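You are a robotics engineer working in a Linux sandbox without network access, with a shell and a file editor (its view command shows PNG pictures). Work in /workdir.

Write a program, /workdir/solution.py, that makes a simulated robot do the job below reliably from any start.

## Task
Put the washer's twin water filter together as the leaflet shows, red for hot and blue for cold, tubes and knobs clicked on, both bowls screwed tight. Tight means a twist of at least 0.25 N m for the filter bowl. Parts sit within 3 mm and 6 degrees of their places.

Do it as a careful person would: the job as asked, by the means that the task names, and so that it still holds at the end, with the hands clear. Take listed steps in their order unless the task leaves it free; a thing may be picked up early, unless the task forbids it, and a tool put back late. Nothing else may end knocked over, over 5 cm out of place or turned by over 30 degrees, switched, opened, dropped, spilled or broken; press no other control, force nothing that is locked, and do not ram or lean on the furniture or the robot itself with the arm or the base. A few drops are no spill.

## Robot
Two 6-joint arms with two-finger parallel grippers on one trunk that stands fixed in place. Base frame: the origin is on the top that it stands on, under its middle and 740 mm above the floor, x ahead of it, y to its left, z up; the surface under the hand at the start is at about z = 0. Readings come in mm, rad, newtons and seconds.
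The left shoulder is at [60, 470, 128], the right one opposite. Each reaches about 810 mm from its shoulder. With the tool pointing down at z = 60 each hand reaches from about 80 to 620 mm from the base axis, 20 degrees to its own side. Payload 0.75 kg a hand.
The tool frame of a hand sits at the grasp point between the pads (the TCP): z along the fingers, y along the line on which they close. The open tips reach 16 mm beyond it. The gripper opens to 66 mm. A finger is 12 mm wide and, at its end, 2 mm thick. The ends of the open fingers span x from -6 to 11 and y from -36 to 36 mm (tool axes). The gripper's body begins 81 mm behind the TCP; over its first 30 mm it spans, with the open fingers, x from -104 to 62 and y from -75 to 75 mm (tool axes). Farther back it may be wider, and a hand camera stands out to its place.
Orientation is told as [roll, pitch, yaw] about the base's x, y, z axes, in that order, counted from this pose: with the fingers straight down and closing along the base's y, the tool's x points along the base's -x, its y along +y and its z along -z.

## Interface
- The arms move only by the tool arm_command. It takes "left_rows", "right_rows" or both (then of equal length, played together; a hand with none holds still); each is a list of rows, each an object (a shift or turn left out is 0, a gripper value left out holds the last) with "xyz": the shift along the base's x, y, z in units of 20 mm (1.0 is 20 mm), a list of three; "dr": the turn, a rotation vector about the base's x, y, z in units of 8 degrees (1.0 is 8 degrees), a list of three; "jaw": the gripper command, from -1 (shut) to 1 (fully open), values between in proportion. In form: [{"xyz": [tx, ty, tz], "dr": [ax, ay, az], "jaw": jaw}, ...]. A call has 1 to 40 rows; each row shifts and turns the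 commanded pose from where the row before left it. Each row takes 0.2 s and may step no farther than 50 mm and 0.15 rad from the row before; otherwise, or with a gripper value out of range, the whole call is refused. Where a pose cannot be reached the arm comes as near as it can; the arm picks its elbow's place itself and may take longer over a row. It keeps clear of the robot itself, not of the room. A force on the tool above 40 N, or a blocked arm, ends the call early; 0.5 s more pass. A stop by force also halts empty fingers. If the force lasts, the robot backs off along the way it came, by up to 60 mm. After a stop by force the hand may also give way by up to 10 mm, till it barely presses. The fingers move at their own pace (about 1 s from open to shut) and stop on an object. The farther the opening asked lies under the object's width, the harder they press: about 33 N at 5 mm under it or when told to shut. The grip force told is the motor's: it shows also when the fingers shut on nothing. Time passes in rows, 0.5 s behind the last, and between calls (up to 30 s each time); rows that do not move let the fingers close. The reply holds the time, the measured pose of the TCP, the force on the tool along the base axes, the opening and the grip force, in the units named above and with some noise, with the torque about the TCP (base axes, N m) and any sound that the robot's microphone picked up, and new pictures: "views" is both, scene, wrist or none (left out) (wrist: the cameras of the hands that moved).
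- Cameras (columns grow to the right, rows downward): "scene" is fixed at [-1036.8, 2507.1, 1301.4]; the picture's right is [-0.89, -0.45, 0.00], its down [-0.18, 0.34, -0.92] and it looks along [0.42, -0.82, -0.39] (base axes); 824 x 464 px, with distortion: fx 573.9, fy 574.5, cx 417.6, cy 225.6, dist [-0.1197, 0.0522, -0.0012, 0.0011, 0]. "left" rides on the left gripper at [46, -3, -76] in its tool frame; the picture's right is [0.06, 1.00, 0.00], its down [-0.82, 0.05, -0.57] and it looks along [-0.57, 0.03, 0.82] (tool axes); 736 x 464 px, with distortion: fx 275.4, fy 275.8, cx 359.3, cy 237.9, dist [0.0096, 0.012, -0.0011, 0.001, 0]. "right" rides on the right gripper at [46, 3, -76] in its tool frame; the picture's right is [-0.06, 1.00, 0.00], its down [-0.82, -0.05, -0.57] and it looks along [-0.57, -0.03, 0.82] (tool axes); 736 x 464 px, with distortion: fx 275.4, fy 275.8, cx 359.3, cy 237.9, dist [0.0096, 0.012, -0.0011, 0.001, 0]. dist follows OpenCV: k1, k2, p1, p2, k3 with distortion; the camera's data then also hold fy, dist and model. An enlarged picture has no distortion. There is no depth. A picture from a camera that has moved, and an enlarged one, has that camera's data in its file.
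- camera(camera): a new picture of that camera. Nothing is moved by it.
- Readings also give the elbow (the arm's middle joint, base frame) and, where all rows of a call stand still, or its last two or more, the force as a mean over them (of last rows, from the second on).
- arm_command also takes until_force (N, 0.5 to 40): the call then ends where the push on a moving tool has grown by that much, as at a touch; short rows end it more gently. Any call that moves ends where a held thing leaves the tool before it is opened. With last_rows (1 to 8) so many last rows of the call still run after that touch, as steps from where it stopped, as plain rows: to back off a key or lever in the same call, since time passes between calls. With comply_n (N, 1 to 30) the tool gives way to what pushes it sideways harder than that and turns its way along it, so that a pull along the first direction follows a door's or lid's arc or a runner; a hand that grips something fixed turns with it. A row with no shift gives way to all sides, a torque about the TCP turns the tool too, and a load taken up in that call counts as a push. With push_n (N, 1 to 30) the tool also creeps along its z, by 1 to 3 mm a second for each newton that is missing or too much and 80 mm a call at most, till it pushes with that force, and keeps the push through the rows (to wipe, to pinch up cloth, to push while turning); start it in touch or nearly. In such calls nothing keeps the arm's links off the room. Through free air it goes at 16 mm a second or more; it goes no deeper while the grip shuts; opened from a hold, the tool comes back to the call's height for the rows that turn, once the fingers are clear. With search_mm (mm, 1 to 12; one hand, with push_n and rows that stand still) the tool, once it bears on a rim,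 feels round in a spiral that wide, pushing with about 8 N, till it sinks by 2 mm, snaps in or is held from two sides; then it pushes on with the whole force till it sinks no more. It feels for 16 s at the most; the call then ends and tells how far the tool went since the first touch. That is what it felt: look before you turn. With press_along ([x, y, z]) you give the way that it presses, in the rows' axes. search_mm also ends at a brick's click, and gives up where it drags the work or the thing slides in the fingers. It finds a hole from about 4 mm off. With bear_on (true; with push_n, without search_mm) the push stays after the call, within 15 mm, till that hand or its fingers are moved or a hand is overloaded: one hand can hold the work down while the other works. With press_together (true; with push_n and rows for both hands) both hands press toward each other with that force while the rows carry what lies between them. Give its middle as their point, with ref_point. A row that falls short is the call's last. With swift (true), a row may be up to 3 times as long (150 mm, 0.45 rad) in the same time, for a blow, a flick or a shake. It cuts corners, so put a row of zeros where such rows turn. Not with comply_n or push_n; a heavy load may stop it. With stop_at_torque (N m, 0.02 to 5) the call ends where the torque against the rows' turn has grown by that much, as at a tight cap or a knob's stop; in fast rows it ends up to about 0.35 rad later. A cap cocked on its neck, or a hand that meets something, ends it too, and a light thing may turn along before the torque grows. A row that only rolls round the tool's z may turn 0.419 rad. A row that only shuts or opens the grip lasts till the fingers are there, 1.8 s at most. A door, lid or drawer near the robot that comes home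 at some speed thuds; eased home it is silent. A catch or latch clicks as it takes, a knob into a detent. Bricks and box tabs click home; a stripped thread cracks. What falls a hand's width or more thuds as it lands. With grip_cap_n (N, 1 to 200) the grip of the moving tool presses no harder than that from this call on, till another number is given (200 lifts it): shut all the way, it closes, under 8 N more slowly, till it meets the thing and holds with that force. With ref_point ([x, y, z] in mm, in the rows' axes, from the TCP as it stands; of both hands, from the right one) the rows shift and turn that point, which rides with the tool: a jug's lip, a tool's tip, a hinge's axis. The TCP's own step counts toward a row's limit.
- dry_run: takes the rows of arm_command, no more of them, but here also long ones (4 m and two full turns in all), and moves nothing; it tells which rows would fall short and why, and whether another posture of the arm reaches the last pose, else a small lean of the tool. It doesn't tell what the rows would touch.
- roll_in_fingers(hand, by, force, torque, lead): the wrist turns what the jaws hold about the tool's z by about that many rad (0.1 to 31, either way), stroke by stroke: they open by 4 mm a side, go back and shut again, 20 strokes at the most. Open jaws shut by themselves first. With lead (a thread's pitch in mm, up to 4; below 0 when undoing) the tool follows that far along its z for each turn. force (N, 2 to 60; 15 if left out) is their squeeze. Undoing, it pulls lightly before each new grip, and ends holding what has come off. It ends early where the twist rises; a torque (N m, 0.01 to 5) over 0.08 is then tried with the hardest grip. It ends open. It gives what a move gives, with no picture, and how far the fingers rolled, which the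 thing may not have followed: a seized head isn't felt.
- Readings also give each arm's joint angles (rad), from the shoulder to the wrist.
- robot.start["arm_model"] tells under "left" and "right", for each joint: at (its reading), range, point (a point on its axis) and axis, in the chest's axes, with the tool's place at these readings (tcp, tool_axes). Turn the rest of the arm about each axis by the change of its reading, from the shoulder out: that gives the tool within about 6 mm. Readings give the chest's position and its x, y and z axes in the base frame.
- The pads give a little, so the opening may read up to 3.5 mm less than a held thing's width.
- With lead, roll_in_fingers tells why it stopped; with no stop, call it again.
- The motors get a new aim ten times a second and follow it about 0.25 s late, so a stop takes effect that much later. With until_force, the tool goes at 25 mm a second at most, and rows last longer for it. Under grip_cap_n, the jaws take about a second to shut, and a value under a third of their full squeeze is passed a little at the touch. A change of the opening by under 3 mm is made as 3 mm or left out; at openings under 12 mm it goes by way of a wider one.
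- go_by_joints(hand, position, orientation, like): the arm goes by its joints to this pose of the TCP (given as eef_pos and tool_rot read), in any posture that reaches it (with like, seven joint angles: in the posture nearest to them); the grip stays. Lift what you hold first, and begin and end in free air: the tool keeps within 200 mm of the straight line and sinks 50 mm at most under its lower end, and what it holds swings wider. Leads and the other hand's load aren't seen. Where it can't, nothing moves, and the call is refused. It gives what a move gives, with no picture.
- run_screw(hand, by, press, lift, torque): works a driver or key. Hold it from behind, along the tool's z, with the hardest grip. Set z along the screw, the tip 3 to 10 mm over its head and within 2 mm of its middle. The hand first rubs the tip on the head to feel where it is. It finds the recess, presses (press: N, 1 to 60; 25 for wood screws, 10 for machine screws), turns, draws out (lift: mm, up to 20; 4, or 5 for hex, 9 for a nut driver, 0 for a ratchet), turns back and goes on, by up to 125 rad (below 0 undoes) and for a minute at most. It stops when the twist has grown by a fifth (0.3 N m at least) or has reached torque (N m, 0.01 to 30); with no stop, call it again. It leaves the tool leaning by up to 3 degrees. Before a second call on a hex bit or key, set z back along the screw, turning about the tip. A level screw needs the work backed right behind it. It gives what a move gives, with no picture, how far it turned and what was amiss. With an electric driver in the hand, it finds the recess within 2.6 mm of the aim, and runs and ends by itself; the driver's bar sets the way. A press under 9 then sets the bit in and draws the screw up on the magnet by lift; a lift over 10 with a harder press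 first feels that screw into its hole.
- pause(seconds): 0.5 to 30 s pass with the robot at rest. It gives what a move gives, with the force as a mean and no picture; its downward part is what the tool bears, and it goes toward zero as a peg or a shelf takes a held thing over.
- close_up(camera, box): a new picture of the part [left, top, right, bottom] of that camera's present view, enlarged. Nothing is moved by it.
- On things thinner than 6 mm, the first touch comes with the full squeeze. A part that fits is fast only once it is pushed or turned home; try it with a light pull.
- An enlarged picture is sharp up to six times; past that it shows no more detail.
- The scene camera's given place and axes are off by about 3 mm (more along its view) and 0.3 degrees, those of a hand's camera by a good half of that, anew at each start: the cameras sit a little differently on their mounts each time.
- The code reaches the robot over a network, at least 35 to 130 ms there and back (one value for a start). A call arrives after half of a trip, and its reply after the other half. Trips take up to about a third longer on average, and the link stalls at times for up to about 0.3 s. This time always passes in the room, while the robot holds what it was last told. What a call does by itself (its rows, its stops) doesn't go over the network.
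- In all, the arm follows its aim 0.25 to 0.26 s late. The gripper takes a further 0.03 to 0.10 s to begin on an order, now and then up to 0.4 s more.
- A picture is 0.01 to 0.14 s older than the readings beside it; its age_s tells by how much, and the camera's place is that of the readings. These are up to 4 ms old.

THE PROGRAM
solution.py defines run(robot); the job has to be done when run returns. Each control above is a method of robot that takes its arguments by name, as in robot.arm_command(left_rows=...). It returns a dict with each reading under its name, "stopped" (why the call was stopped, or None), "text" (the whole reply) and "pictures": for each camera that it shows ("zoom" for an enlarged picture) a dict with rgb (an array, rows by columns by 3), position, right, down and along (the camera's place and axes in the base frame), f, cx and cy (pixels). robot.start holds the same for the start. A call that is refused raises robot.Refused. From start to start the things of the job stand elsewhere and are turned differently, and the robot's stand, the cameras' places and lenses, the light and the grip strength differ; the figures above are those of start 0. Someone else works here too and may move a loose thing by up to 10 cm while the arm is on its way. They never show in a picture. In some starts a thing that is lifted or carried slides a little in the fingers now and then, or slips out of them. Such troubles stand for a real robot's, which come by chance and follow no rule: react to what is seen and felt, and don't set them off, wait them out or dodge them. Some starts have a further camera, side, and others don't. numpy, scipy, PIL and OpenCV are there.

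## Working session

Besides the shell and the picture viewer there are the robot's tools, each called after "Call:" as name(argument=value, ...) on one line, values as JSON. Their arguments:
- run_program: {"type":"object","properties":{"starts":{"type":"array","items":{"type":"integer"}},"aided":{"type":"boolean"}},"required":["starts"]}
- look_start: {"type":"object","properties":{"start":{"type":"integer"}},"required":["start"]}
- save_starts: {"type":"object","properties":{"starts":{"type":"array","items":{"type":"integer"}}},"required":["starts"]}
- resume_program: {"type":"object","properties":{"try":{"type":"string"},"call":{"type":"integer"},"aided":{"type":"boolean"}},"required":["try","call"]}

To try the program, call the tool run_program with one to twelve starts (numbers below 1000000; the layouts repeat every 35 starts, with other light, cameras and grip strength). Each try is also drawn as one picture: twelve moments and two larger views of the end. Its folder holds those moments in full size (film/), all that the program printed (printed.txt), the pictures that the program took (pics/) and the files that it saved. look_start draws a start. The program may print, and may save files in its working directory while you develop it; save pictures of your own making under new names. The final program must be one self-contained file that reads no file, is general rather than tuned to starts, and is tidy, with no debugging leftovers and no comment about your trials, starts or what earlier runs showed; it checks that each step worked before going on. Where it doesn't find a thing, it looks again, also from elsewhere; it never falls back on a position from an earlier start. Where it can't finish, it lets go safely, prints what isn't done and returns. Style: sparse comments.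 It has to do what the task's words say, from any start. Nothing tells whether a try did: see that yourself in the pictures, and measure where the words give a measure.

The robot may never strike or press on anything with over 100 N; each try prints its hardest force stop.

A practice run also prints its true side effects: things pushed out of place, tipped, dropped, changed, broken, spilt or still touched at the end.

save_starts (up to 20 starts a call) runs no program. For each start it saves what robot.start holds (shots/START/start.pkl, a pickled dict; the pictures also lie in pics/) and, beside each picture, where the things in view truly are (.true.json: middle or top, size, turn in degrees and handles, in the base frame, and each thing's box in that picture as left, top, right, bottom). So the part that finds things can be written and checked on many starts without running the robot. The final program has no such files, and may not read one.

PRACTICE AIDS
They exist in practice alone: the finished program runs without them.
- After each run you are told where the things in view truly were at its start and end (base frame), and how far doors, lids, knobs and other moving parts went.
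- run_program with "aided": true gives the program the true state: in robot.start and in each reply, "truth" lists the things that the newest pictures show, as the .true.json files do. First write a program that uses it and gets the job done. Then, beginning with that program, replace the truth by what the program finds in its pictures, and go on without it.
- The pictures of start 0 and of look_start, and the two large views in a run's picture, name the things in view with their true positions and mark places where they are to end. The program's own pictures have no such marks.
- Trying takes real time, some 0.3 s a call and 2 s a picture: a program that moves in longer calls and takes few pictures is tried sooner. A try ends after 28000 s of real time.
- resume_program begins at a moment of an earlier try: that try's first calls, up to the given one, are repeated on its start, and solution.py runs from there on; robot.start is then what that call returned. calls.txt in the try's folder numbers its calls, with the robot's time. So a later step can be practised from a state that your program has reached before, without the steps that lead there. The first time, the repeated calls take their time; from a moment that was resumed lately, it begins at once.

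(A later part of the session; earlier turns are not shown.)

```bash
cd /workdir && wc -l src/*.py && cat mk.sh && cat src/k_job.py
```

```text
   100 src/a_head.py
   292 src/b_vision.py
   107 src/c_parts.py
   112 src/c_search.py
    79 src/c_sweep.py
   100 src/d_arm.py
   207 src/e_hand.py
   114 src/f_space.py
   179 src/f_world.py
   138 src/g_bench.py
   206 src/h_plan.py
   527 src/k_job.py
  2161 total
#!/bin/bash
cd /workdir; if [ -n "$1" ]; then cat src/[a-z]_*.py dev/x_head.py dev/x_aid.py dev/$1.py > solution.py; else cat src/[a-z]_*.py > solution.py; fi; python3 -m py_compile solution.py && wc -l solution.py


class Handling:
    """Taking parts up, carrying them and setting them down."""

    def __init__(self, robot):
        self.bench = Bench(robot)
        self.planner, self.focus = Planner(self.bench), np.zeros(3)

    def open_for(self, hand, thing, grip):
        """Opens the hand fully if there is room for that round a thing, else just enough."""
        for opening, least in ((66, 3), (thing.kind.gape, -1)):
            if self.bench.space(hand, thing, opening).along(approach(thing.pose @ grip), 0.08) > least:
                return abs(hand.opening - opening) < 3 or hand.jaws(opening)
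        raise Trouble(f"no room round the {thing}")

    def expect(self, view, thing):
        if thing not in self.bench.loose or not self.bench.sight(view, thing):
            if thing.fallen and thing in self.bench.loose:
                self.bench.loose.remove(thing)
            raise Trouble(f"the {thing} is not where it was")

    def reach_for(self, hand, thing, grip):
        """Brings the open hand to just short of a thing, measuring it on the way."""
        bench = self.bench
        bench.park(bench.other(hand))
        self.open_for(hand, thing, grip)
        bench.travel(hand, backed(thing.pose @ grip, 75))
        view, _ = bench.look(hand)
        bench.update([view], [])
        self.expect(view, thing)
        self.open_for(hand, thing, grip)
        for _ in range(3):
            hand.slide(backed(thing.pose @ grip, 30), 12)
            self.expect(bench.look(hand)[0], thing)
            if norm((inv(thing.pose @ grip) @ hand.pose)[:2, 3]) < 3:
                break

    def pick(self, hand, thing, grip):
        self.focus = thing.centre
        self.planner.tried.append((hand, thing.pose @ grip))
        self.reach_for(hand, thing, grip)
        if thing.kind is SEAL and hand.opening > 30:
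            hand.jaws(26)
        hand.slide(backed(thing.pose @ grip, 10), 10)
        hand.slide(thing.pose @ grip, 5)
        hand.ease(thing.pose @ grip, PINCH, 0.9 if thing.kind is SEAL else 1.8, 4)
        if norm(apply(thing.pose @ grip, PINCH) - apply(hand.pose, PINCH)) > 5:
            raise Trouble(f"the hand does not get to the {thing}")
        hand.jaws(0, grip_cap_n=thing.kind.squeeze)
        lift = 45 if thing.centre[2] < 60 else thing.kind.entry + 25 - thing.pose[2, 3]
        self.bench.take_away(thing)
        thing.pose, hand.load = inv(grip), thing
        self.check_grip(hand)
        self.planner.tried.pop()
        hand.rise(lift)

    def push_clear(self, thing):
        """Pushes a part away from what hems it in."""
        bench, push = self.bench, self.planner.push(thing)
        if push is None:
            raise Trouble(f"the {thing} is out of reach")
        hand, start, shift = push
        self.focus, stance = thing.centre + shift, inv(thing.pose) @ start
        self.planner.tried.append((hand, start))
        bench.park(bench.other(hand))
        hand.jaws(26)
        for back in (75, 35):
            bench.travel(hand, backed(thing.pose @ stance, back))
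            self.expect(bench.look(hand)[0], thing)
        hand.jaws(0)
        bench.loose.remove(thing)
        hand.slide(thing.pose @ stance, 5)
        hand.slide(shifted(thing.pose @ stance, shift), 3, until_force=20)
        hand.rise(70)
        hand.jaws(66)
        bench.look_over(self.focus)

    def check_grip(self, hand):
        if not hand.holds():
            raise Trouble(f"the {self.let_go(hand, hand.load.kind.gape)} is not in the fingers")

    @staticmethod
    def let_go(hand, opening=None):
        thing, hand.load = hand.load, None
        thing.pose = hand.pose @ thing.pose
        hand.jaws(opening or (30 if thing.kind is SEAL else 66), grip_cap_n=200)
        return thing

    def set_down(self, hand, place):
        bench, thing = self.bench, hand.load
        self.focus = place[:3, 3]
        bench.travel(hand, shifted(place @ inv(thing.pose), 45 * Z))
        known = hand.sight_load(hand.shoot())
        hand.slide(shifted(place @ inv(thing.pose), (8 if known else 30) * Z), 10)
        hand.press(3, 8 if known else 16)
        bench.loose.append(self.let_go(hand))
        self.planner.tried.append((hand, hand.pose))
        hand.slide(backed(hand.pose, 30), 10)
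        hand.jaws(66)
        stands = bench.sight(bench.look(hand)[0], thing)
        hand.slide(backed(hand.pose, 45))
        if not stands:
            raise Trouble(f"the {thing} has not stayed where it was put")

    def over(self, hand, seat, height):
        """The tool's pose that puts the held part's foot at that height over its seat."""
        return self.bench.manifold @ shifted(seat, Z * (height - seat[2, 3])) @ inv(hand.load.pose)

    def foot(self, hand, seat):
        """Looks where the held part's foot is: its shift from the seat's axis and its height."""
        before = apply(self.bench.manifold, seat[:3, 3])
        view, seen = self.bench.look(hand)
        if not hand.sight_load(view.shot, True):
            raise Trouble(f"the {hand.load} has slipped")
        self.focus = apply(self.bench.manifold, seat[:3, 3])
        if not seen or norm(self.focus - before) > 20:
            raise Trouble("the manifold is not where it was")
        return (hand.pose @ hand.load.pose)[:3, 3] - flat(self.focus)

    def steer(self, hand, seat, height, within, tries=8):
        hand.ease(self.over(hand, seat, height), hand.load.pose[:3, 3], within, tries)

    def line_up(self, hand, seat, height, within):
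        for _ in range(4):
            self.steer(hand, seat, height, 0.7 * within)
            if norm((self.foot(hand, seat) - height * Z) * [1, 1, 0.5]) < within:
                break

    def bring(self, hand, seat):
        """Carries the held part to just over its seat, with a look from higher up on the way."""
        entry = hand.load.kind.entry
        home = unit(flat(hand.arm.shoulder - self.over(hand, seat, entry)[:3, 3]))
        for stops in (grid((0, 20, 40), (max(150, entry + 32), entry + 32)), grid((0, 5, 10), [entry + 10])):
            poses = [shifted(self.over(hand, seat, height), nearer * home) for nearer, height in stops]
            self.bench.travel(hand, next((T for T in poses if hand.arm.solve(T, -0.05) is not None), poses[-1]))
            self.foot(hand, seat)

    def lower(self, hand, seat, below):
        """Lets the held part down till its foot is below that height, feeling round where it catches."""
        for force, options in ((4, {}), (8, {"search_mm": 2.5}), (8, {"search_mm": 4})):
            hand.press(force, 8, **options)
            if (height := self.foot(hand, seat)[2]) < below:
                return height
        raise Trouble(f"the {hand.load} does not go down")


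class Placing(Handling):
    """Putting each kind of part on the manifold."""

    def put_seal(self, hand, seat):
        """Hooks the ring's far side over the neck, draws it back against it and lets the near side down."""
        far = unit(flat(seat[:3, 2]))
        for pull in (2, 3.5, 1):
            self.line_up(hand, shifted(seat, 3.5 * far), 70, 1.4)
            self.steer(hand, shifted(seat, 3.5 * far), 62, 1, 5)
            self.bench.look(hand)
            self.steer(hand, shifted(seat, -pull * far), 62, 0.8, 5)
            self.steer(hand, shifted(seat, -pull * far), 58, 0.8, 2)
            self.steer(hand, shifted(seat, -pull * far), 53.5, 1, 3)
            self.bench.look(hand)
            if (hand.pose @ hand.load.pose)[2, 3] < 55.3:
                return
            hand.rise(18)
        raise Trouble("the seal does not go down")

    def put_clicking(self, hand, seat):
        kind = hand.load.kind
        self.line_up(hand, seat, kind.entry + 2.5, 1.2)
        hand.slide(self.over(hand, seat, kind.entry - 4.5), 2)
        self.lower(hand, seat, kind.seat + 6)
        for force in (15, 24):
            if not self.bench.clicked:
                hand.press(force, 8)

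    def put_cartridge(self, hand, seat):
        """Threads it on the tube and, where it is a tight fit in the neck, twists it down."""
        self.line_up(hand, seat, 128, 1.2)
        hand.slide(self.over(hand, seat, 120), 2)
        if self.lower(hand, seat, 115) > 66:
            hand.slide(self.over(hand, seat, 64), 5)
        hand.press(4, 10)
        for twist in np.copysign(0.6, -hand.q[5]) * np.array([1, -1] * 3):
            down = (hand.pose @ hand.load.pose)[2, 3] < CARTRIDGE.seat + 3
            hand.roll(twist, 0.06, push_n=5)
            if down:
                break

    def put_bowl(self, hand, seat):
        self.line_up(hand, seat, 113, 2)
        self.line_up(hand, seat, 67, 0.9)
        hand.press(4, 10)
        hand.roll(self.sweep(hand, None)[1] - hand.q[5], 0.25, stop_at_torque=0.25, push_n=3)

    def sweep(self, hand, without):
        """The widest range of the last joint, round its present angle, that the open hand has room for."""
        space, q = self.bench.space(hand, without), hand.q
        ends = []
        for way in (-1, 1):
            end = q[5]
            while way * end < 2.6 and space.gap(np.r_[q[:5], end + way * 0.3], True) > 6:
                end += way * 0.1
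            ends.append(end)
        return ends

    def place(self, hand, seat, step):
        """Leaves the held part on its seat. Gives the hand's upright attitude there, in the manifold's frame."""
        kind = hand.load.kind
        self.bench.listen()
        self.bring(hand, seat)
        put = {SEAL: self.put_seal, CARTRIDGE: self.put_cartridge, BOWL: self.put_bowl}.get(kind, self.put_clicking)
        try:
            put(hand, seat)
        except Trouble:
            if not (self.bench.clicked and kind in (TUBE, KNOB)):
                raise
        upright = turn_onto(self.let_go(hand).axis, Z)
        self.bench.fitted.append(step)
        return self.bench.manifold[:3, :3].T @ upright @ hand.pose[:3, :3]


def ring_rests():
    """How a ring may sit on a neck, from its seat: home, on the rim, or askew with any side down."""
    askew = [frame(rot(Z * a)) @ frame(rot(Y * tilt * DEG), (shift, 0, z)) for a in np.arange(12) * 30 * DEG
             for shift, z, tilt in ((9, 16, 35), (2, 14, 27), (0.5, 13, 20), (0, 11, 12), (0, 7, 12), (2, 17, 9))]
    return [frame(p=z * Z) for z in (0, 0, 0, 4, 8, 12, 16, 20.5)] + askew


class Finish:
    """Checks a part that a hand has left on its seat, and works it home with the empty hand."""

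    def __init__(self, job, hand, attitude, step):
        self.job, self.bench, self.hand, self.attitude, self.step = job, job.bench, hand, attitude, step
        self.kind, self.axis = step[0], flat(seat_of(*step)[:3, 3])
        self.top = max(self.kind.seat + self.kind.length, NECK_TOP + 12)

    def tips_at(self, height, aside=(0, 0, 0)):
        """The tool's pose with the fingertips at that height over the seat."""
        tips = TIPS * [self.kind is not BOWL, 1, 1]
        return self.bench.manifold @ frame(self.attitude, self.axis + aside + height * Z) @ frame(p=-tips)

    def keep_roll(self):
        R = self.hand.pose[:3, :3]
        self.attitude = self.bench.manifold[:3, :3].T @ turn_onto(R[:, 2], -Z) @ R

    def hover(self):
        """Brings the open hand over the part."""
        hand, goal = self.hand, self.tips_at(self.top + 30)
        if norm((goal - hand.pose)[:2, 3]) > 70 or norm(rotvec(goal[:3, :3].T @ hand.pose[:3, :3])) > 0.5:
            self.bench.park(self.bench.other(hand))
            self.bench.travel(hand, goal)
            self.bench.look(hand)
        hand.rise(goal[2, 3] - hand.pose[2, 3])
        hand.jaws(66)
        hand.slide(self.tips_at(self.top + 30), 12)

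    def centre(self, height, within, aside=(0, 0, 0)):
        for _ in range(4):
            self.hand.ease(self.tips_at(height, aside), TIPS, 0.7 * within)
            self.bench.look(self.hand)
            if norm((apply(self.tips_at(height, aside), TIPS) - apply(self.hand.pose, TIPS)) * [1, 1, 0.5]) < within:
                break

    def inspect(self):
        """The part as seen on its seat, and how far it stands over its place; None where it is not there."""
        bench, kind = self.bench, self.kind
        self.hover()
        aslant = [self.tips_at(self.top + 30, far * self.attitude[:, 0]) for far in (50, 35, 20)]
        for T in [self.tips_at(92)] if kind is TUBE else [T for T in aslant if bench.space(self.hand).along([T]) > 8][:1]:
            self.hand.slide(T, 12)
        view, _ = bench.look(self.hand)
        seat = bench.manifold @ seat_of(*self.step)
        thing, tilt = Thing(*part_for(*self.step), seat), 3 if kind is SEAL else 2
        rests = ring_rests() if kind is SEAL else [frame(p=z * Z) for z in ((0,) if kind is TUBE else (0, 5, 10, 15))]
        prior, solids = thing.leeway(thing.centre, 1.5, 1.5, 2, tilt, tilt, 1), bench.hiding(view, self.step)
        fit = view.shot.lock(thing.outline, [inv(view.camera) @ seat @ rest for rest in rests], prior, solids,
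                             tries=20000 if kind is SEAL else 6000)
        thing.move(view.camera @ fit.pose)
        bench.fit = fit
        there = fit.support > 0.33 and (kind is not SEAL or rubber_share(view.shot, fit.pose, solids) > 0.4)
        return (thing, thing.centre[2] - kind.seat - kind.length / 2) if there else (None, np.inf)

    def push_home(self, thing, hard):
        """Pushes on the part's top with the fingertips."""
        hand, top = self.hand, max(thing.pose[2, 3] + self.kind.length, 69)
        self.hover()
        hand.jaws({SEAL: 52, CARTRIDGE: 26}.get(self.kind, 0))
        self.centre(top + 14, 3)
        self.centre(top + 5, 1.1)
        if self.kind is SEAL:
            self.rub_down(22 if hard else 12)
        elif hard:
            with contextlib.suppress(Trouble):
                hand.slide(self.tips_at(top - 30), 2, until_force=38)
        else:
            hand.press(20 if self.kind is CARTRIDGE else 30, 12)

    def rub_down(self, force):
        """Works a ring down its neck. Fingertips that slide round on it free it from the thread."""
        hand = self.hand
        for height in (69, 64, 59):
            hand.ease(self.tips_at(height), TIPS, 0.9, 3)
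        hand.press(force, 12)
        for twist in (0.3, -0.6, 0.6, -0.6, 0.3):
            if apply(hand.pose, TIPS)[2] > SEAL.seat + SEAL.length + 2:
                hand.roll(twist, 0.06, push_n=6)
        hand.jaws(66)

    def face(self, ring):
        """Turns the hand so that one finger is over the ring's high side. Gives the foot of the wall there."""
        hand, pose = self.hand, inv(self.bench.manifold) @ ring.pose
        side = -flat(pose[:3, 2]) if pose[2, 2] < 0.997 else self.attitude[:, 1]
        turn = np.arctan(np.cross(self.attitude[:, 1], side)[2] / (self.attitude[:, 1] @ side + 1e-9))
        turn += np.pi * np.sign(hand.q[5] - turn) * (abs(hand.q[5] - turn) > 2.6)
        hand.roll(-turn, 0.4)
        self.keep_roll()
        return pose[:3, 3] + SEAL_WALL * unit(side - (side @ pose[:3, 2]) * pose[:3, 2]) - self.axis

    def take_up(self, thing):
        """Lifts the part off its seat for a new try."""
        hand, kind = self.hand, self.kind
        self.hover()
        if kind is SEAL:
            foot = self.face(thing)
            tips = flat(foot) + max(foot[2] + 1, NECK_TOP + 5) * Z
            hand.jaws(22)
        else:
            tips = (thing.pose[2, 3] + kind.grip + PINCH[2] - TIPS[2]) * Z
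        self.centre(tips[2] + 10, 1.5, flat(tips))
        hand.ease(self.tips_at(tips[2], flat(tips)), TIPS, 0.9, 5)
        hand.jaws(0, grip_cap_n=kind.squeeze)
        thing.pose, hand.load = inv(hand.pose) @ thing.pose, thing
        if kind is SEAL:
            thing.pose = frame(DOWN, TIPS + [0, np.copysign(SEAL_WALL, thing.pose[1, 3]), tips[2] - foot[2]])
        self.job.check_grip(hand)
        self.bench.fitted.remove(self.step)
        hand.rise(kind.entry + 45 - kind.seat)

    def tighten(self):
        """Turns on in small steps; True once the bowl holds against them."""
        self.hand.jaws(0, grip_cap_n=200)
        for _ in range(12):
            self.hand.roll(0.05, 0.06)
            if self.hand.torque[2] > 0.48:
                return True
        return False

    def grip_bowl(self, angle):
        """Turns the open hand till its last joint is at that angle, and grips the bowl; False if none is there."""
        self.hand.roll(angle - self.hand.q[5], 0.4)
        self.keep_roll()
        self.centre(118, 1.6)
        self.hand.jaws(0, grip_cap_n=22)
        return self.hand.opening > 48

    def screw(self):
        """Turns the bowl stroke by stroke. Gives how far, and whether it came tight."""
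        hand, turned, tight = self.hand, 0.0, False
        if norm((self.tips_at(110) - hand.pose)[:3, 3]) > 25:
            self.hover()
            hand.slide(self.tips_at(118), 8)
        low, high = self.job.sweep(hand, self.step)
        while not tight and turned < 45 and self.grip_bowl(low):
            stopped = hand.roll(high - hand.q[5], 0.25, stop_at_torque=0.25)["stopped"]
            turned += max(hand.q[5] - low, 1)
            tight = bool(stopped or hand.torque[2] > 0.25) and self.tighten()
            hand.jaws(66, grip_cap_n=200)
            self.keep_roll()
        return turned, tight

    def unscrew(self, by):
        hand = self.hand
        hand.slide(self.tips_at(118), 8)
        low, high = self.job.sweep(hand, self.step)
        for _ in range(int(by / max(high - low, 0.5)) + 1):
            self.grip_bowl(high)
            hand.roll(low - hand.q[5], 0.25)
            hand.jaws(66, grip_cap_n=200)
            self.keep_roll()

    def check(self):
        """True once the part is home. One that cannot be brought home is taken up again."""
        kind = self.kind
        turned, fast = self.screw() if kind is BOWL else (0, True)
        for tries in range(4):
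            thing, high = self.inspect()
            if kind is BOWL:
                home = fast and (high < 3 if thing else turned > 15)
            else:
                home = self.bench.clicked if kind in (TUBE, KNOB) else high < (1.5 if tries < 2 else 3)
            if home:
                self.hover()
                return True
            if not thing:
                self.bench.fitted.remove(self.step)
                raise Trouble(f"the {kind.name} has left its seat")
            rides = kind is SEAL and self.face(thing)[2] > NECK_TOP + (-1.5 if tries else 1)
            if rides or kind is BOWL or (tries == 3 and kind is not SEAL):
                break
            self.push_home(thing, tries > 0)
        else:
            return False
        if kind is BOWL:
            self.unscrew(turned + 6 if fast else 0)
        self.take_up(thing)
        return False


class Job(Placing):
    def __init__(self, robot):
        super().__init__(robot)
        self.finish = None

    def prepare(self):
        bench = self.bench
        for hand in bench.hands:
            bench.park(hand)
        for hand in bench.hands:
            for T in bench.lookouts(hand, VIEWS):
                bench.travel(hand, T)
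                if hand.measure_mount():
                    break
            bench.park(hand)
        bench.survey(VIEWS)
        if bench.missing([]):
            bench.survey(MORE_VIEWS)

    def find(self, kind, colour):
        """The loose things that could serve for a step, the handiest first."""
        bench = self.bench
        for _ in itertools.chain([None], bench.searches(self.focus)):
            if bench.found_manifold and part_for(kind, colour) not in bench.missing(bench.held):
                break
        things = [thing for thing in bench.loose if (thing.kind, thing.colour) == part_for(kind, colour)]
        if not things:
            raise Lost(f"no {kind.name} to be found")
        here, there = (apply(bench.manifold, s * SIDES[colour] * HEAD * X) for s in (1, -1))
        return sorted(things, key=lambda thing: norm(thing.centre - here) - norm(thing.centre - there))

    def take_over(self, thing, colour):
        """Leaves a part that is on its seat to the hand that can work on it best."""
        plan = self.planner.ideal(thing, colour)
        if not plan.hand:
            raise Trouble(f"no way to the seat of the {thing}")
        self.finish = Finish(self, plan.hand, turn_onto(plan.place[:3, 2], Z) @ (plan.place @ plan.grip)[:3, :3],
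                             (thing.kind, colour))

    def fetch(self, kind, colour):
        """Takes up a part for a step, unless one has fallen onto the seat."""
        bench, things = self.bench, self.find(kind, colour)
        pose = inv(bench.manifold @ seat_of(kind, colour)) @ things[0].pose
        if norm(pose[:2, 3]) < 7 and pose[2, 2] > (0.8 if kind is SEAL else 0.96):
            self.take_over(things[0], colour)
            bench.listen()
            bench.take_away(things[0])
            bench.fitted.append((kind, colour))
            return
        plan = next(filter(None, (self.planner.fetch(thing, colour) for thing in things)), None)
        if plan:
            self.pick(plan.hand, plan.thing, plan.grip)
        else:
            self.push_clear(things[0])

    def attempt(self, kind, colour):
        """Brings a part one move further; True once it is fitted."""
        bench = self.bench
        if (kind, colour) not in bench.fitted and not bench.holder:
            self.fetch(kind, colour)
        if hand := bench.holder:
            plan = self.planner.carry(hand, colour, hand.sight_load(hand.shoot()))
            if not plan.final:
                self.set_down(hand, plan.place)
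                return False
            self.finish = Finish(self, hand, self.place(hand, plan.place, (kind, colour)), (kind, colour))
            if self.finish.attitude[2, 2] > -0.85:
                hand.slide(backed(hand.pose, 60), 10)
                self.take_over(plan.thing, colour)
        return (kind, colour) in bench.fitted and self.finish.check()

    def recover(self):
        """Gets the hands clear and looks at the place of the trouble."""
        for hand in self.bench.hands:
            hand.rest()
            if hand.load and not hand.holds():
                self.focus, hand.load = hand.pose[:3, 3], None
            if not hand.load and hand.opening > 33:
                hand.jaws(66, grip_cap_n=200)
            hand.rise(150 - (hand.pose @ hand.load.pose)[2, 3] if hand.load else min(70, 200 - hand.pose[2, 3]))
            if not hand.load:
                hand.jaws(66, grip_cap_n=200)
        self.bench.look_over(self.focus)

    def persist(self, action, tries):
        """Repeats an action till it gives True. Gives None then, else what stood in the way."""
        trouble = Trouble("it does not get there")
        for _ in range(tries):
            try:
                if action():
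                    return None
            except FAULTS as error:
                if isinstance(error, Lost) and isinstance(trouble, Lost):
                    break
                trouble = error
                with contextlib.suppress(*FAULTS):
                    self.recover()
        return trouble

    def withdraw(self):
        if hand := self.bench.holder:
            self.set_down(hand, self.planner.carry(hand, "red", False).place)
        for hand in self.bench.hands:
            self.bench.park(hand)
        return True

    def work(self):
        with contextlib.suppress(*FAULTS):
            self.prepare()
        for k, step in enumerate(STEPS):
            self.planner.tried.clear()
            if trouble := self.persist(functools.partial(self.attempt, *step), 16):
                print(f"Stopped: {trouble}. Not done:", ", ".join(f"{kind.name} ({side})" for kind, side in STEPS[k:]))
                break
        self.persist(self.withdraw, 3)


def run(robot):
    Job(robot).work()
```

```bash
cd /workdir && cat src/a_head.py src/d_arm.py
```

```text
"""Assembles the twin water filter: seals, tubes, cartridges, bowls, knobs.

The arms' own readings are off by degrees, so everything is measured with the hand cameras:
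the manifold serves as a calibration target, and each part is fitted with a model of its outline.
"""
import contextlib
import functools
import itertools
from collections import namedtuple

import cv2
import numpy as np
from scipy.spatial.transform import Rotation

X, Y, Z = np.eye(3)
DOWN = np.diag([-1.0, 1.0, -1.0])
DEG = np.pi / 180


def norm(v):
    return float(np.linalg.norm(v))


def unit(v):
    v = np.asarray(v, float)
    return v / (np.linalg.norm(v, axis=-1, keepdims=True) + 1e-12)


def rot(v):
    return cv2.Rodrigues(np.asarray(v, float))[0]


def rotvec(R):
    w = np.array([R[2, 1] - R[1, 2], R[0, 2] - R[2, 0], R[1, 0] - R[0, 1]]) / 2
    if np.trace(R) < -0.9:
        return cv2.Rodrigues(R)[0].ravel()
    return unit(w) * np.arctan2(norm(w), (np.trace(R) - 1) / 2)


def angle(a, b):
    return float(np.arccos(np.clip(unit(a) @ unit(b), -1, 1)))


def turn_onto(a, b):
    w = np.cross(a, b)
    if norm(w) < 1e-9:
        w = np.cross(a, X if abs(a[0]) < 0.9 else Y)
    return rot(unit(w) * angle(a, b))


def flat(v):
    return np.array([v[0], v[1], 0.0])


def frame(R=np.eye(3), p=(0, 0, 0)):
    T = np.eye(4)
    T[:3, :3], T[:3, 3] = R, p
    return T


def inv(T):
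    return frame(T[:3, :3].T, -T[:3, :3].T @ T[:3, 3])


def apply(T, P):
    return np.asarray(P, float) @ T[:3, :3].T + T[:3, 3]


def shifted(T, d):
    return frame(T[:3, :3], T[:3, 3] + d)


def nudge(d):
    return frame(rot(d[3:]), d[:3])


def offset(T):
    return np.r_[T[:3, 3], rotvec(T[:3, :3])]


def squared(R):
    u, _, vt = np.linalg.svd(R)
    return u @ vt


def spread(*sigmas):
    """Information matrix from three shifts in mm and three turns in degrees."""
    return np.diag(1 / (np.array(sigmas, float) * [1, 1, 1, DEG, DEG, DEG]) ** 2)



def grid(*axes):
    return np.stack(np.meshgrid(*axes), -1).reshape(-1, len(axes))


def about(T, information):
    """Information on small moves of the frame T, as information on moves of the frame that T is given in."""
    R, p = T[:3, :3], T[:3, 3]
    A = np.block([[R.T, R.T @ np.cross(np.eye(3), p).T], [np.zeros((3, 3)), R.T]])
    return A.T @ information @ A


class Arm:
    """Six joints: waist, shoulder, elbow, forearm roll, wrist pitch and hand roll."""

    LOW = np.array([-2.6, -1.65, 0.55, -2.3, 0.35, -2.9])
    HIGH = np.array([2.6, 1.13, 2.9, 2.3, 2.08, 2.9])

    def __init__(self, model, chest):
        point = np.array(model["point"]) + chest
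        self.shoulder = point[1]
        self.upper, self.fore = norm(point[3] - point[1]), norm(point[5] - point[3])
        self.hand = norm(np.array(model["tcp"]) + chest - point[5])
        side = np.sign(model["axis"][0][2])
        self.signs = np.array([side, 1, 1, side, 1, side])
        ahead, _, up = (point[3] - point[1]) @ rot(Z * side * model["at"][0])
        self.crook = np.arctan2(ahead, up) - model["at"][1]

    def links(self, q):
        """The elbow, the wrist and the tool's frame."""
        waist = rot(Z * q[0])
        forearm = waist @ rot(Y * (q[1] + q[2]))
        elbow = self.shoulder + waist @ [np.sin(q[1] + self.crook), 0, np.cos(q[1] + self.crook)] * self.upper
        wrist = elbow + forearm[:, 2] * self.fore
        R = forearm @ rot(Z * q[3]) @ rot(Y * q[4]) @ rot(Z * q[5])
        return elbow, wrist, frame(R, wrist + R[:, 2] * self.hand)

    def pose(self, q):
        return self.links(q)[2]

    def solve(self, T, slack=0.0):
        """The joint angles for a tool pose, or None where it lies out of comfortable reach."""
        d = T[:3, 3] - T[:3, 2] * self.hand - self.shoulder
        a, b, c = self.upper, self.fore, norm(d)
        if not 120 < c < a + b:
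            return None
        waist = np.arctan2(d[1], d[0])
        lean = angle(d, Z) - np.arccos((a * a + c * c - b * b) / (2 * a * c))
        bend = np.arccos((c * c - a * a - b * b) / (2 * a * b))
        R = (rot(Z * waist) @ rot(Y * (lean + bend))).T @ T[:3, :3]
        q = np.array([waist, lean - self.crook, bend + self.crook, np.arctan2(R[1, 2], R[0, 2]),
                      np.arccos(np.clip(R[2, 2], -1, 1)), np.arctan2(R[2, 1], -R[2, 0])])
        return q if np.all(q > self.LOW - slack) and np.all(q < self.HIGH + slack) else None


class Calibration:
    """Kalman filter over the manifold's place and each arm's joint errors: a lasting part and a passing one."""

    LASTING = np.array([0.03, 0.02, 0.025, 0.04, 0.045, 0.04])
    PASSING = np.array([0.0025, 0.002, 0.003, 0.004, 0.004, 0.005])

    def __init__(self):
        self.state = np.zeros(27)
        self.cover = np.diag(np.r_[self.LASTING, self.PASSING, self.LASTING, self.PASSING, 0, 0, 0] ** 2)

    def errors(self, index, state=None):
        state = self.state if state is None else state
        return state[12 * index:12 * index + 12].reshape(2, 6).sum(0)

    def lasting(self, index):
        return self.state[12 * index:12 * index + 6]

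    def manifold(self, state=None):
        x, y, yaw = (self.state if state is None else state)[24:]
        return frame(rot(Z * yaw), (x, y, 0))

    def place_manifold(self, pose):
        self.state[24:] = pose[0, 3], pose[1, 3], np.arctan2(pose[1, 0], pose[0, 0])
        self.cover[24:], self.cover[:, 24:] = 0, 0
        self.cover[24:, 24:] = np.diag([50.0, 50.0, 0.3]) ** 2

    def travelled(self, index, way):
        kept, part = np.exp(-norm(way) / 0.3), slice(12 * index + 6, 12 * index + 12)
        self.state[part] *= kept
        self.cover[part] *= kept
        self.cover[:, part] *= kept
        self.cover[part, part] += np.diag(self.PASSING ** 2 * (1 - kept ** 2) + 0.0005 ** 2)
        self.cover[24:, 24:] += np.diag([0.1, 0.1, 0.0005]) ** 2

    def observe(self, index, camera_at, fit):
        """Takes in a fit of the manifold; False, with nothing changed, where it is too far from the forecast."""
        def miss(state):
            return offset(inv(fit.pose) @ inv(camera_at(self.errors(index, state))) @ self.manifold(state))

        noise = np.linalg.inv(fit.information + spread(30, 30, 30, 10, 10, 10))
        noise += np.linalg.inv(spread(0.1, 0.1, 0.2, 0.1, 0.1, 0.1))
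        state = self.state
        for _ in range(3):
            here = miss(state)
            H = np.transpose([(miss(state + 1e-5 * e) - here) / 1e-5 for e in np.eye(27)])
            surprise = H @ (state - self.state) - here
            weight = np.linalg.inv(H @ self.cover @ H.T + noise)
            gain = self.cover @ H.T @ weight
            state = self.state + gain @ surprise
        self.chi = surprise @ weight @ surprise
        if self.chi > 60:
            return False
        self.state, self.cover = state, self.cover - gain @ H @ self.cover
        self.cover = (self.cover + self.cover.T) / 2
        return True
```

```bash
cd /workdir && cat src/e_hand.py src/f_space.py
```

```text
TABLE = grid(np.arange(0.0, 560, 8), np.arange(-560.0, 561, 8), [0.0])


class Trouble(Exception):
    """A step did not work out; the job looks again and tries anew."""


class Lost(Trouble):
    """A part was not found anywhere."""


FAULTS = Trouble, ArithmeticError, ValueError, cv2.error


def between(A, B, t):
    return frame(rot(rotvec(B[:3, :3] @ A[:3, :3].T) * t) @ A[:3, :3], A[:3, 3] + t * (B[:3, 3] - A[:3, 3]))


def steps(A, B, shift, turn):
    return max(norm(B[:3, 3] - A[:3, 3]) / shift, norm(rotvec(B[:3, :3] @ A[:3, :3].T)) / turn)


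def pose_of(picture):
    return frame(squared(np.c_[picture["right"], picture["down"], picture["along"]]), picture["position"])


class Hand:
    """One arm with its gripper and camera. Poses and joint angles are the calibrated ones."""

    # Friction keeps each joint about this far behind its command, whichever way it goes.
    SLACK = np.array([0.002, 0.013, 0.007, 0.004, 0.004, 0.002])

    def __init__(self, robot, name, index, calibration):
        self.robot, self.name, self.index, self.calibration = robot, name, index, calibration
        self.arm = Arm(robot.start["arm_model"][name], np.array(robot.start["chest position"]))
        self.angles, self.load, self.tone, self.gain = None, None, None, 1.0
        self.way, self.lead, self.slack, self.clicked = np.zeros(6), np.zeros(6), self.SLACK, False
        self.take(robot.start)
        picture = robot.start["pictures"][name]
        self.mount = inv(self.pose) @ pose_of(picture)

    def take(self, reply):
        angles = np.array(reply[self.name + "_joint angles"])[[0, 1, 3, 4, 5, 6]] * self.arm.signs
        if self.angles is not None:
            self.calibration.travelled(self.index, angles - self.angles)
        self.angles, self.opening = angles, reply[self.name + "_grip_width"]
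        self.force, self.torque = np.array(reply[self.name + "_force"]), np.array(reply[self.name + "_wrist_torque"])
        self.clicked |= any(line.startswith("heard") and ("snap" in line or "click" in line)
                            for line in reply["text"].splitlines())
        return reply

    @property
    def q(self):
        return self.angles + self.calibration.errors(self.index)

    @property
    def pose(self):
        return self.arm.pose(self.q)

    @property
    def camera(self):
        return self.pose @ self.mount

    def camera_with(self, errors):
        return self.arm.pose(self.angles + errors) @ self.mount

    def command(self, rows, **options):
        for first in range(0, len(rows), 40):
            try:
                reply = self.take(self.robot.arm_command(**{self.name + "_rows": rows[first:first + 40]}, **options))
            except self.robot.Refused as error:
                raise Trouble(str(error)) from error
            if reply["stopped"]:
                break
        return reply

    def follow(self, path, **options):
        """Runs through joint angles, a row for each, leading every joint by its slack."""
        start, before, errors = self.q, self.way, self.calibration.errors(self.index)
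        reached, rows, command = start, [], start - errors + self.lead
        aim = self.arm.pose(command)
        for q in path:
            goes = ((q - reached) * self.way > 0) | (np.abs(q - reached) > 0.0012)
            self.way, reached = np.where(goes, np.sign(q - reached), self.way), np.where(goes, q, reached)
            command = np.where(goes, reached - errors + self.slack * self.way, command)
            last, aim = aim, self.arm.pose(command)
            count = int(steps(last, aim, 49, 0.147)) + 1
            rows += [{"xyz": list((aim[:3, 3] - last[:3, 3]) / 20 / count),
                      "dr": list(rotvec(aim[:3, :3] @ last[:3, :3].T) / (8 * DEG) / count)}] * count
        reply = self.command(rows, **options)
        overshoot = (self.q - reached) * self.way * (self.way * before < 0) * (norm(reached - start) < 0.06)
        self.slack = np.clip(self.slack - 0.3 * overshoot, 0.3 * self.SLACK, 1.3 * self.SLACK)
        trust = 0.5 * np.exp(-norm(reached - start) / 0.2)
        self.lead = trust * (command - self.angles) + (1 - trust) * self.slack * self.way
        if reply["stopped"]:
            self.way, self.lead = np.zeros(6), np.zeros(6)
            raise Trouble(reply["stopped"])
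        return reply

    def ease(self, goal, point, within, tries=8):
        """Closes in on a pose with a point of the tool. Elbow and wrist do the last part, as they move more finely."""
        for _ in range(tries):
            q, here = self.q, apply(self.pose, point)
            miss = apply(goal, point) - here
            if norm(miss * [1, 1, 0.7]) < within:
                break
            if norm(miss) > 7:
                self.slide(goal, 5)
            else:
                effects = np.transpose([apply(self.arm.pose(q + 1e-4 * e), point) - here for e in np.eye(6)[2:5]])
                self.follow([q + np.r_[0, 0, np.linalg.lstsq(effects, 1e-4 * miss, 0.05)[0], 0]])

    def line(self, goal, speed):
        """Joint angles along a straight line, `speed` mm apart."""
        start = self.pose
        count = int(steps(start, goal, speed, 0.12)) + 1
        path = [self.arm.solve(between(start, goal, (k + 1) / count), 0.2) for k in range(count)]
        if any(q is None for q in path):
            raise Trouble("out of reach")
        return path

    def slide(self, goal, speed=20, **options):
        return self.follow(self.line(goal, speed), **options)

    def rise(self, height):
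        """Goes straight up, as far as the arm reaches."""
        poses = [shifted(self.pose, Z * z) for z in np.arange(height, 5, -10)]
        goal = next((T for T in poses if self.arm.solve(T, 0.12) is not None), None)
        if goal is not None:
            self.slide(goal, 12)

    def press(self, force, rows, **options):
        """Creeps straight down till the tool pushes with that force."""
        down = self.arm.pose(self.angles)[:3, :3] @ -self.pose[2, :3]
        reply = self.command([{"xyz": [0, 0, 0]}] * rows, push_n=force, press_along=list(down), **options)
        self.way, self.lead = np.zeros(6), np.zeros(6)
        return reply

    def rest(self):
        return self.command([{"xyz": [0, 0, 0]}] * 4)

    def jaws(self, opening, **options):
        return self.command([{"jaw": float(np.clip(opening / 33 - 1, -1, 1))}], **options)

    def shoot(self):
        """A picture, scaled so that the bare table is (1, 1, 1)."""
        picture = self.command([{"xyz": [0, 0, 0]}], views="wrist")["pictures"][self.name]
        shot = Shot(picture, self.mount, self.opening)
        table = apply(inv(self.camera), TABLE)
        table = table[shot.shows(table)]
        if len(table) > 100:
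            colours = shot.sample(shot.image, shot.project(table)) + 1
            self.tone = np.median(colours, 0) if self.tone is None else self.tone
            ratios = np.log(colours / self.tone)
            bare = np.ptp(ratios, axis=1) < 0.08
            if bare.sum() > 50:
                self.gain = np.exp(np.clip(np.percentile(ratios[bare].mean(1), 60), -0.4, 0.4))
        shot.image /= np.float32(self.tone * self.gain)
        return shot

    def measure_mount(self):
        """Finds the camera's true place on the gripper from the outline of the open fingers."""
        shot = self.shoot()
        shot.free[:] = 1
        fit = shot.align(lambda eye: finger_outline(self.opening), inv(self.mount), spread(2, 2, 2, 0.2, 0.2, 0.2),
                         (20, 12, 6, 3, 2), least=0.03)
        if fit.support > 0.6:
            self.mount = inv(fit.pose)
        return fit.support > 0.6

    def holds(self):
        width = 4.4 if self.load.kind is SEAL else 2 * self.load.kind.radius
        return max(1.5, width - 6) < self.opening < width + 5

    def sight_load(self, shot, again=False):
        """Measures how the held part sits in the fingers. Again: keeps the last measure unless it has slid."""
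        load = self.load
        if not self.holds():
            raise Trouble(f"the {load} is not in the fingers")
        pose = inv(self.mount) @ load.pose
        fit = shot.lock(load.outline, [pose], load.leeway(PINCH, 2.5, 1.5, 3, 2, 4, 2))
        seen = fit.support > (0.18 if again else 0.3)
        if again:
            same = shot.align(load.outline, pose, spread(*[0.05] * 6), (2,))
            fit = same if same.support > fit.support - 0.2 else fit
        elif fit.support < 0.38:
            swung = [inv(self.mount) @ frame(rot(Y * a * DEG), PINCH + z * Z) @ frame(p=-PINCH) @ load.pose
                     for a, z in grid(range(-45, 46, 15), (-15, 0, 15))]
            wide = shot.lock(load.outline, swung, load.leeway(PINCH, 6, 1.5, 6, 3, 6, 3), tries=20000)
            better = wide.support * np.sqrt(min(wide.seen / max(fit.seen, 1), 1)) > fit.support + 0.15
            fit = wide if better and wide.support > 0.45 else fit
        self.lfit = fit
        seen |= fit.support > (0.18 if again else 0.3)
        if seen:
            load.move(self.mount @ fit.pose)
        return seen

    def roll(self, by, pace, **options):
        """Turns the last joint alone, `pace` rad a row."""
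        count = int(abs(by) / pace) + 1
        turn = self.arm.pose(self.angles + self.lead)[:3, 2] * by / count / (8 * DEG)
        reply = self.command([{"dr": list(turn)}] * count, **options)
        if options:
            self.way, self.lead = np.zeros(6), np.zeros(6)
        return reply


TRUNK = [Solid(np.zeros(3), Z, 50, 85), Solid(70 * Z, unit([-0.3, 0, 1]), 28, 480),
         Solid(np.array([-130.0, 0, 520]), Z, 70, 200)]
WALLS = [Box(frame(p=(0, side * 760, 0)), np.array([900, 100, 900])) for side in (-1, 1)]
PINCH, TIPS = np.array([1.5, 0, 10]), np.array([4, 0, 16.6])


def backed(T, distance):
    return shifted(T, -distance * T[:3, 2])


def rod(a, b, radius):
    return Solid(a, unit(b - a), radius, norm(b - a))


def arm_base(arm):
    foot = flat(arm.shoulder)
    return [Solid(foot, Z, 112, 22), Solid(foot, Z, 72, 170), Box(frame(p=foot - 130 * X), np.array([70, 55, 80]))]


def arm_links(arm, q):
    elbow, wrist, T = arm.links(q)
    return [rod(arm.shoulder, elbow, 50), rod(elbow, wrist, 50), rod(apply(T, 17 * Z), apply(T, -230 * Z), 115)]


def gripper_cloud(opening):
    """Points on the gripper in the tool's frame, each with the radius of a ball around it."""
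    back, along, out, side = grid([0, 6, 13, 21, 30, 40, 52, 65, 80], [0, 0.5, 1], [0, 1], [-1, 1]).T
    fingers = np.c_[(10 + 0.18 * back) * along - (3 + 0.36 * back) * (1 - along),
                    side * (opening / 2 + out * (2.5 + 0.42 * back)), 16.6 - back, 0.04 * back]
    face = grid(np.linspace(-100, 58, 11), np.linspace(-71, 71, 10), [-87], [7])
    camera = grid([46, 64], [-18, 0, 18], [-80], [10])
    housing = grid(np.linspace(-80, 40, 4), [-52, 0, 52], [-112, -145], [28])
    return np.vstack([fingers, face, camera, housing])


def distances(points, obstacle):
    if isinstance(obstacle, Box):
        beyond = np.abs(apply(inv(obstacle.pose), points)) - obstacle.half
    else:
        e = points - obstacle.foot
        z = e @ obstacle.axis
        beyond = np.c_[np.sqrt(np.maximum((e * e).sum(1) - z * z, 0)) - obstacle.radius,
                       np.maximum(-z, z - obstacle.length)]
    return np.sqrt((np.maximum(beyond, 0) ** 2).sum(1)) + np.minimum(beyond.max(1), 0)


class Space:
    """Clearances of one arm, and of what it holds, among obstacles."""

    def __init__(self, arm, obstacles, opening, load=None):
        self.arm, self.obstacles, self.cloud = arm, obstacles, gripper_cloud(opening)
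        if load is not None:
            self.cloud = np.vstack([self.cloud, np.c_[load, np.zeros(len(load))]])

    def gap(self, q, low=False):
        """The least clearance. Height counts for less than room; in `low` moves only where it runs out."""
        elbow, wrist, T = self.arm.links(q)
        links = np.linspace(wrist, elbow, 8)
        points = np.vstack([apply(T, self.cloud[:, :3]), links])
        radii = np.r_[self.cloud[:, 3], np.full(len(links), 45)]
        least = (points[:, 2] - radii).min()
        least = min(least, 15 + least / 5)
        if low:
            least = 60 if (points[:, 2] - 2.5 * np.minimum(radii, 7) - np.maximum(radii - 7, 0)).min() > 0 else -1
        outer = np.array([distances(np.vstack([apply(T, -60 * Z), links]), o).min() for o in self.obstacles])
        for k in np.argsort(outer):
            if outer[k] - 170 < min(least, 60):
                least = min(least, (distances(points, self.obstacles[k]) - radii).min())
        return least

    def along(self, poses, slack=0.0):
        """The least clearance over low tool poses; -inf if one is out of reach."""
        qs = [self.arm.solve(T, slack) for T in poses]
        if any(q is None for q in qs) or np.ptp(qs, axis=0).max() > 1.5:
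            return -np.inf
        return min(self.gap(q, True) for q in qs)

    def ways_up(self, q):
        T = self.arm.pose(q)
        lifts = [self.arm.solve(shifted(T, Z * height), 0.05) for height in (40, 100, 170)]
        raised = q.copy()
        raised[1:5] = -0.2, 1.55, q[3], np.clip(q[1] + q[2] + q[4] - 1.35, 0.9, 1.9)
        return [q] + [lift for lift in lifts if lift is not None and np.abs(lift - q).max() < 1] + [raised]

    def leg(self, a, b):
        """Samples of a straight leg in joint space: joint angles, clearances, and their spacing in mm."""
        length = norm((b - a) * [520, 480, 380, 220, 220, 110])
        qs = np.linspace(a, b, int(length / 25) + 2)
        return qs, np.array([self.gap(q) for q in qs]), length / (len(qs) - 1)

    def route(self, start, goal, speed):
        """Joint angles for each row of a roomy way, going slowly where it is tight; None if there is none."""
        nodes = self.ways_up(start) + self.ways_up(goal)[::-1]
        best = [(0.0, [])] + [(np.inf, None)] * (len(nodes) - 1)
        for i, k in itertools.combinations(range(len(nodes)), 2):
            if best[i][0] + 100 * norm(nodes[k] - nodes[i]) < min(best[k][0], best[-1][0]):
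                qs, gaps, step = self.leg(nodes[i], nodes[k])
                cost = best[i][0] + 30 + step * np.sum(1 + (np.maximum(40 - gaps[1:], 0) / 12) ** 4)
                if cost < best[k][0] and gaps[1:].min() > min(2, gaps[0]):
                    best[k] = cost, best[i][1] + [(qs, gaps)]
            if i == 0 and k == len(nodes) - 1 and best[k][1] and best[k][1][0][1].min() > 40:
                break
        if best[-1][1] is None:
            return None
        path = []
        for qs, gaps in best[-1][1]:
            poses = [self.arm.pose(q) for q in qs]
            paces = np.clip(np.minimum(gaps[1:], gaps[:-1]), 12, speed)
            rows = np.cumsum([0] + [steps(A, B, pace, pace / 330) for A, B, pace in zip(poses, poses[1:], paces)])
            at = np.interp(np.linspace(0, rows[-1], int(rows[-1]) + 2)[1:], rows, np.linspace(0, 1, len(qs)))
            path += [qs[0] + t * (qs[-1] - qs[0]) for t in at]
        return path
```

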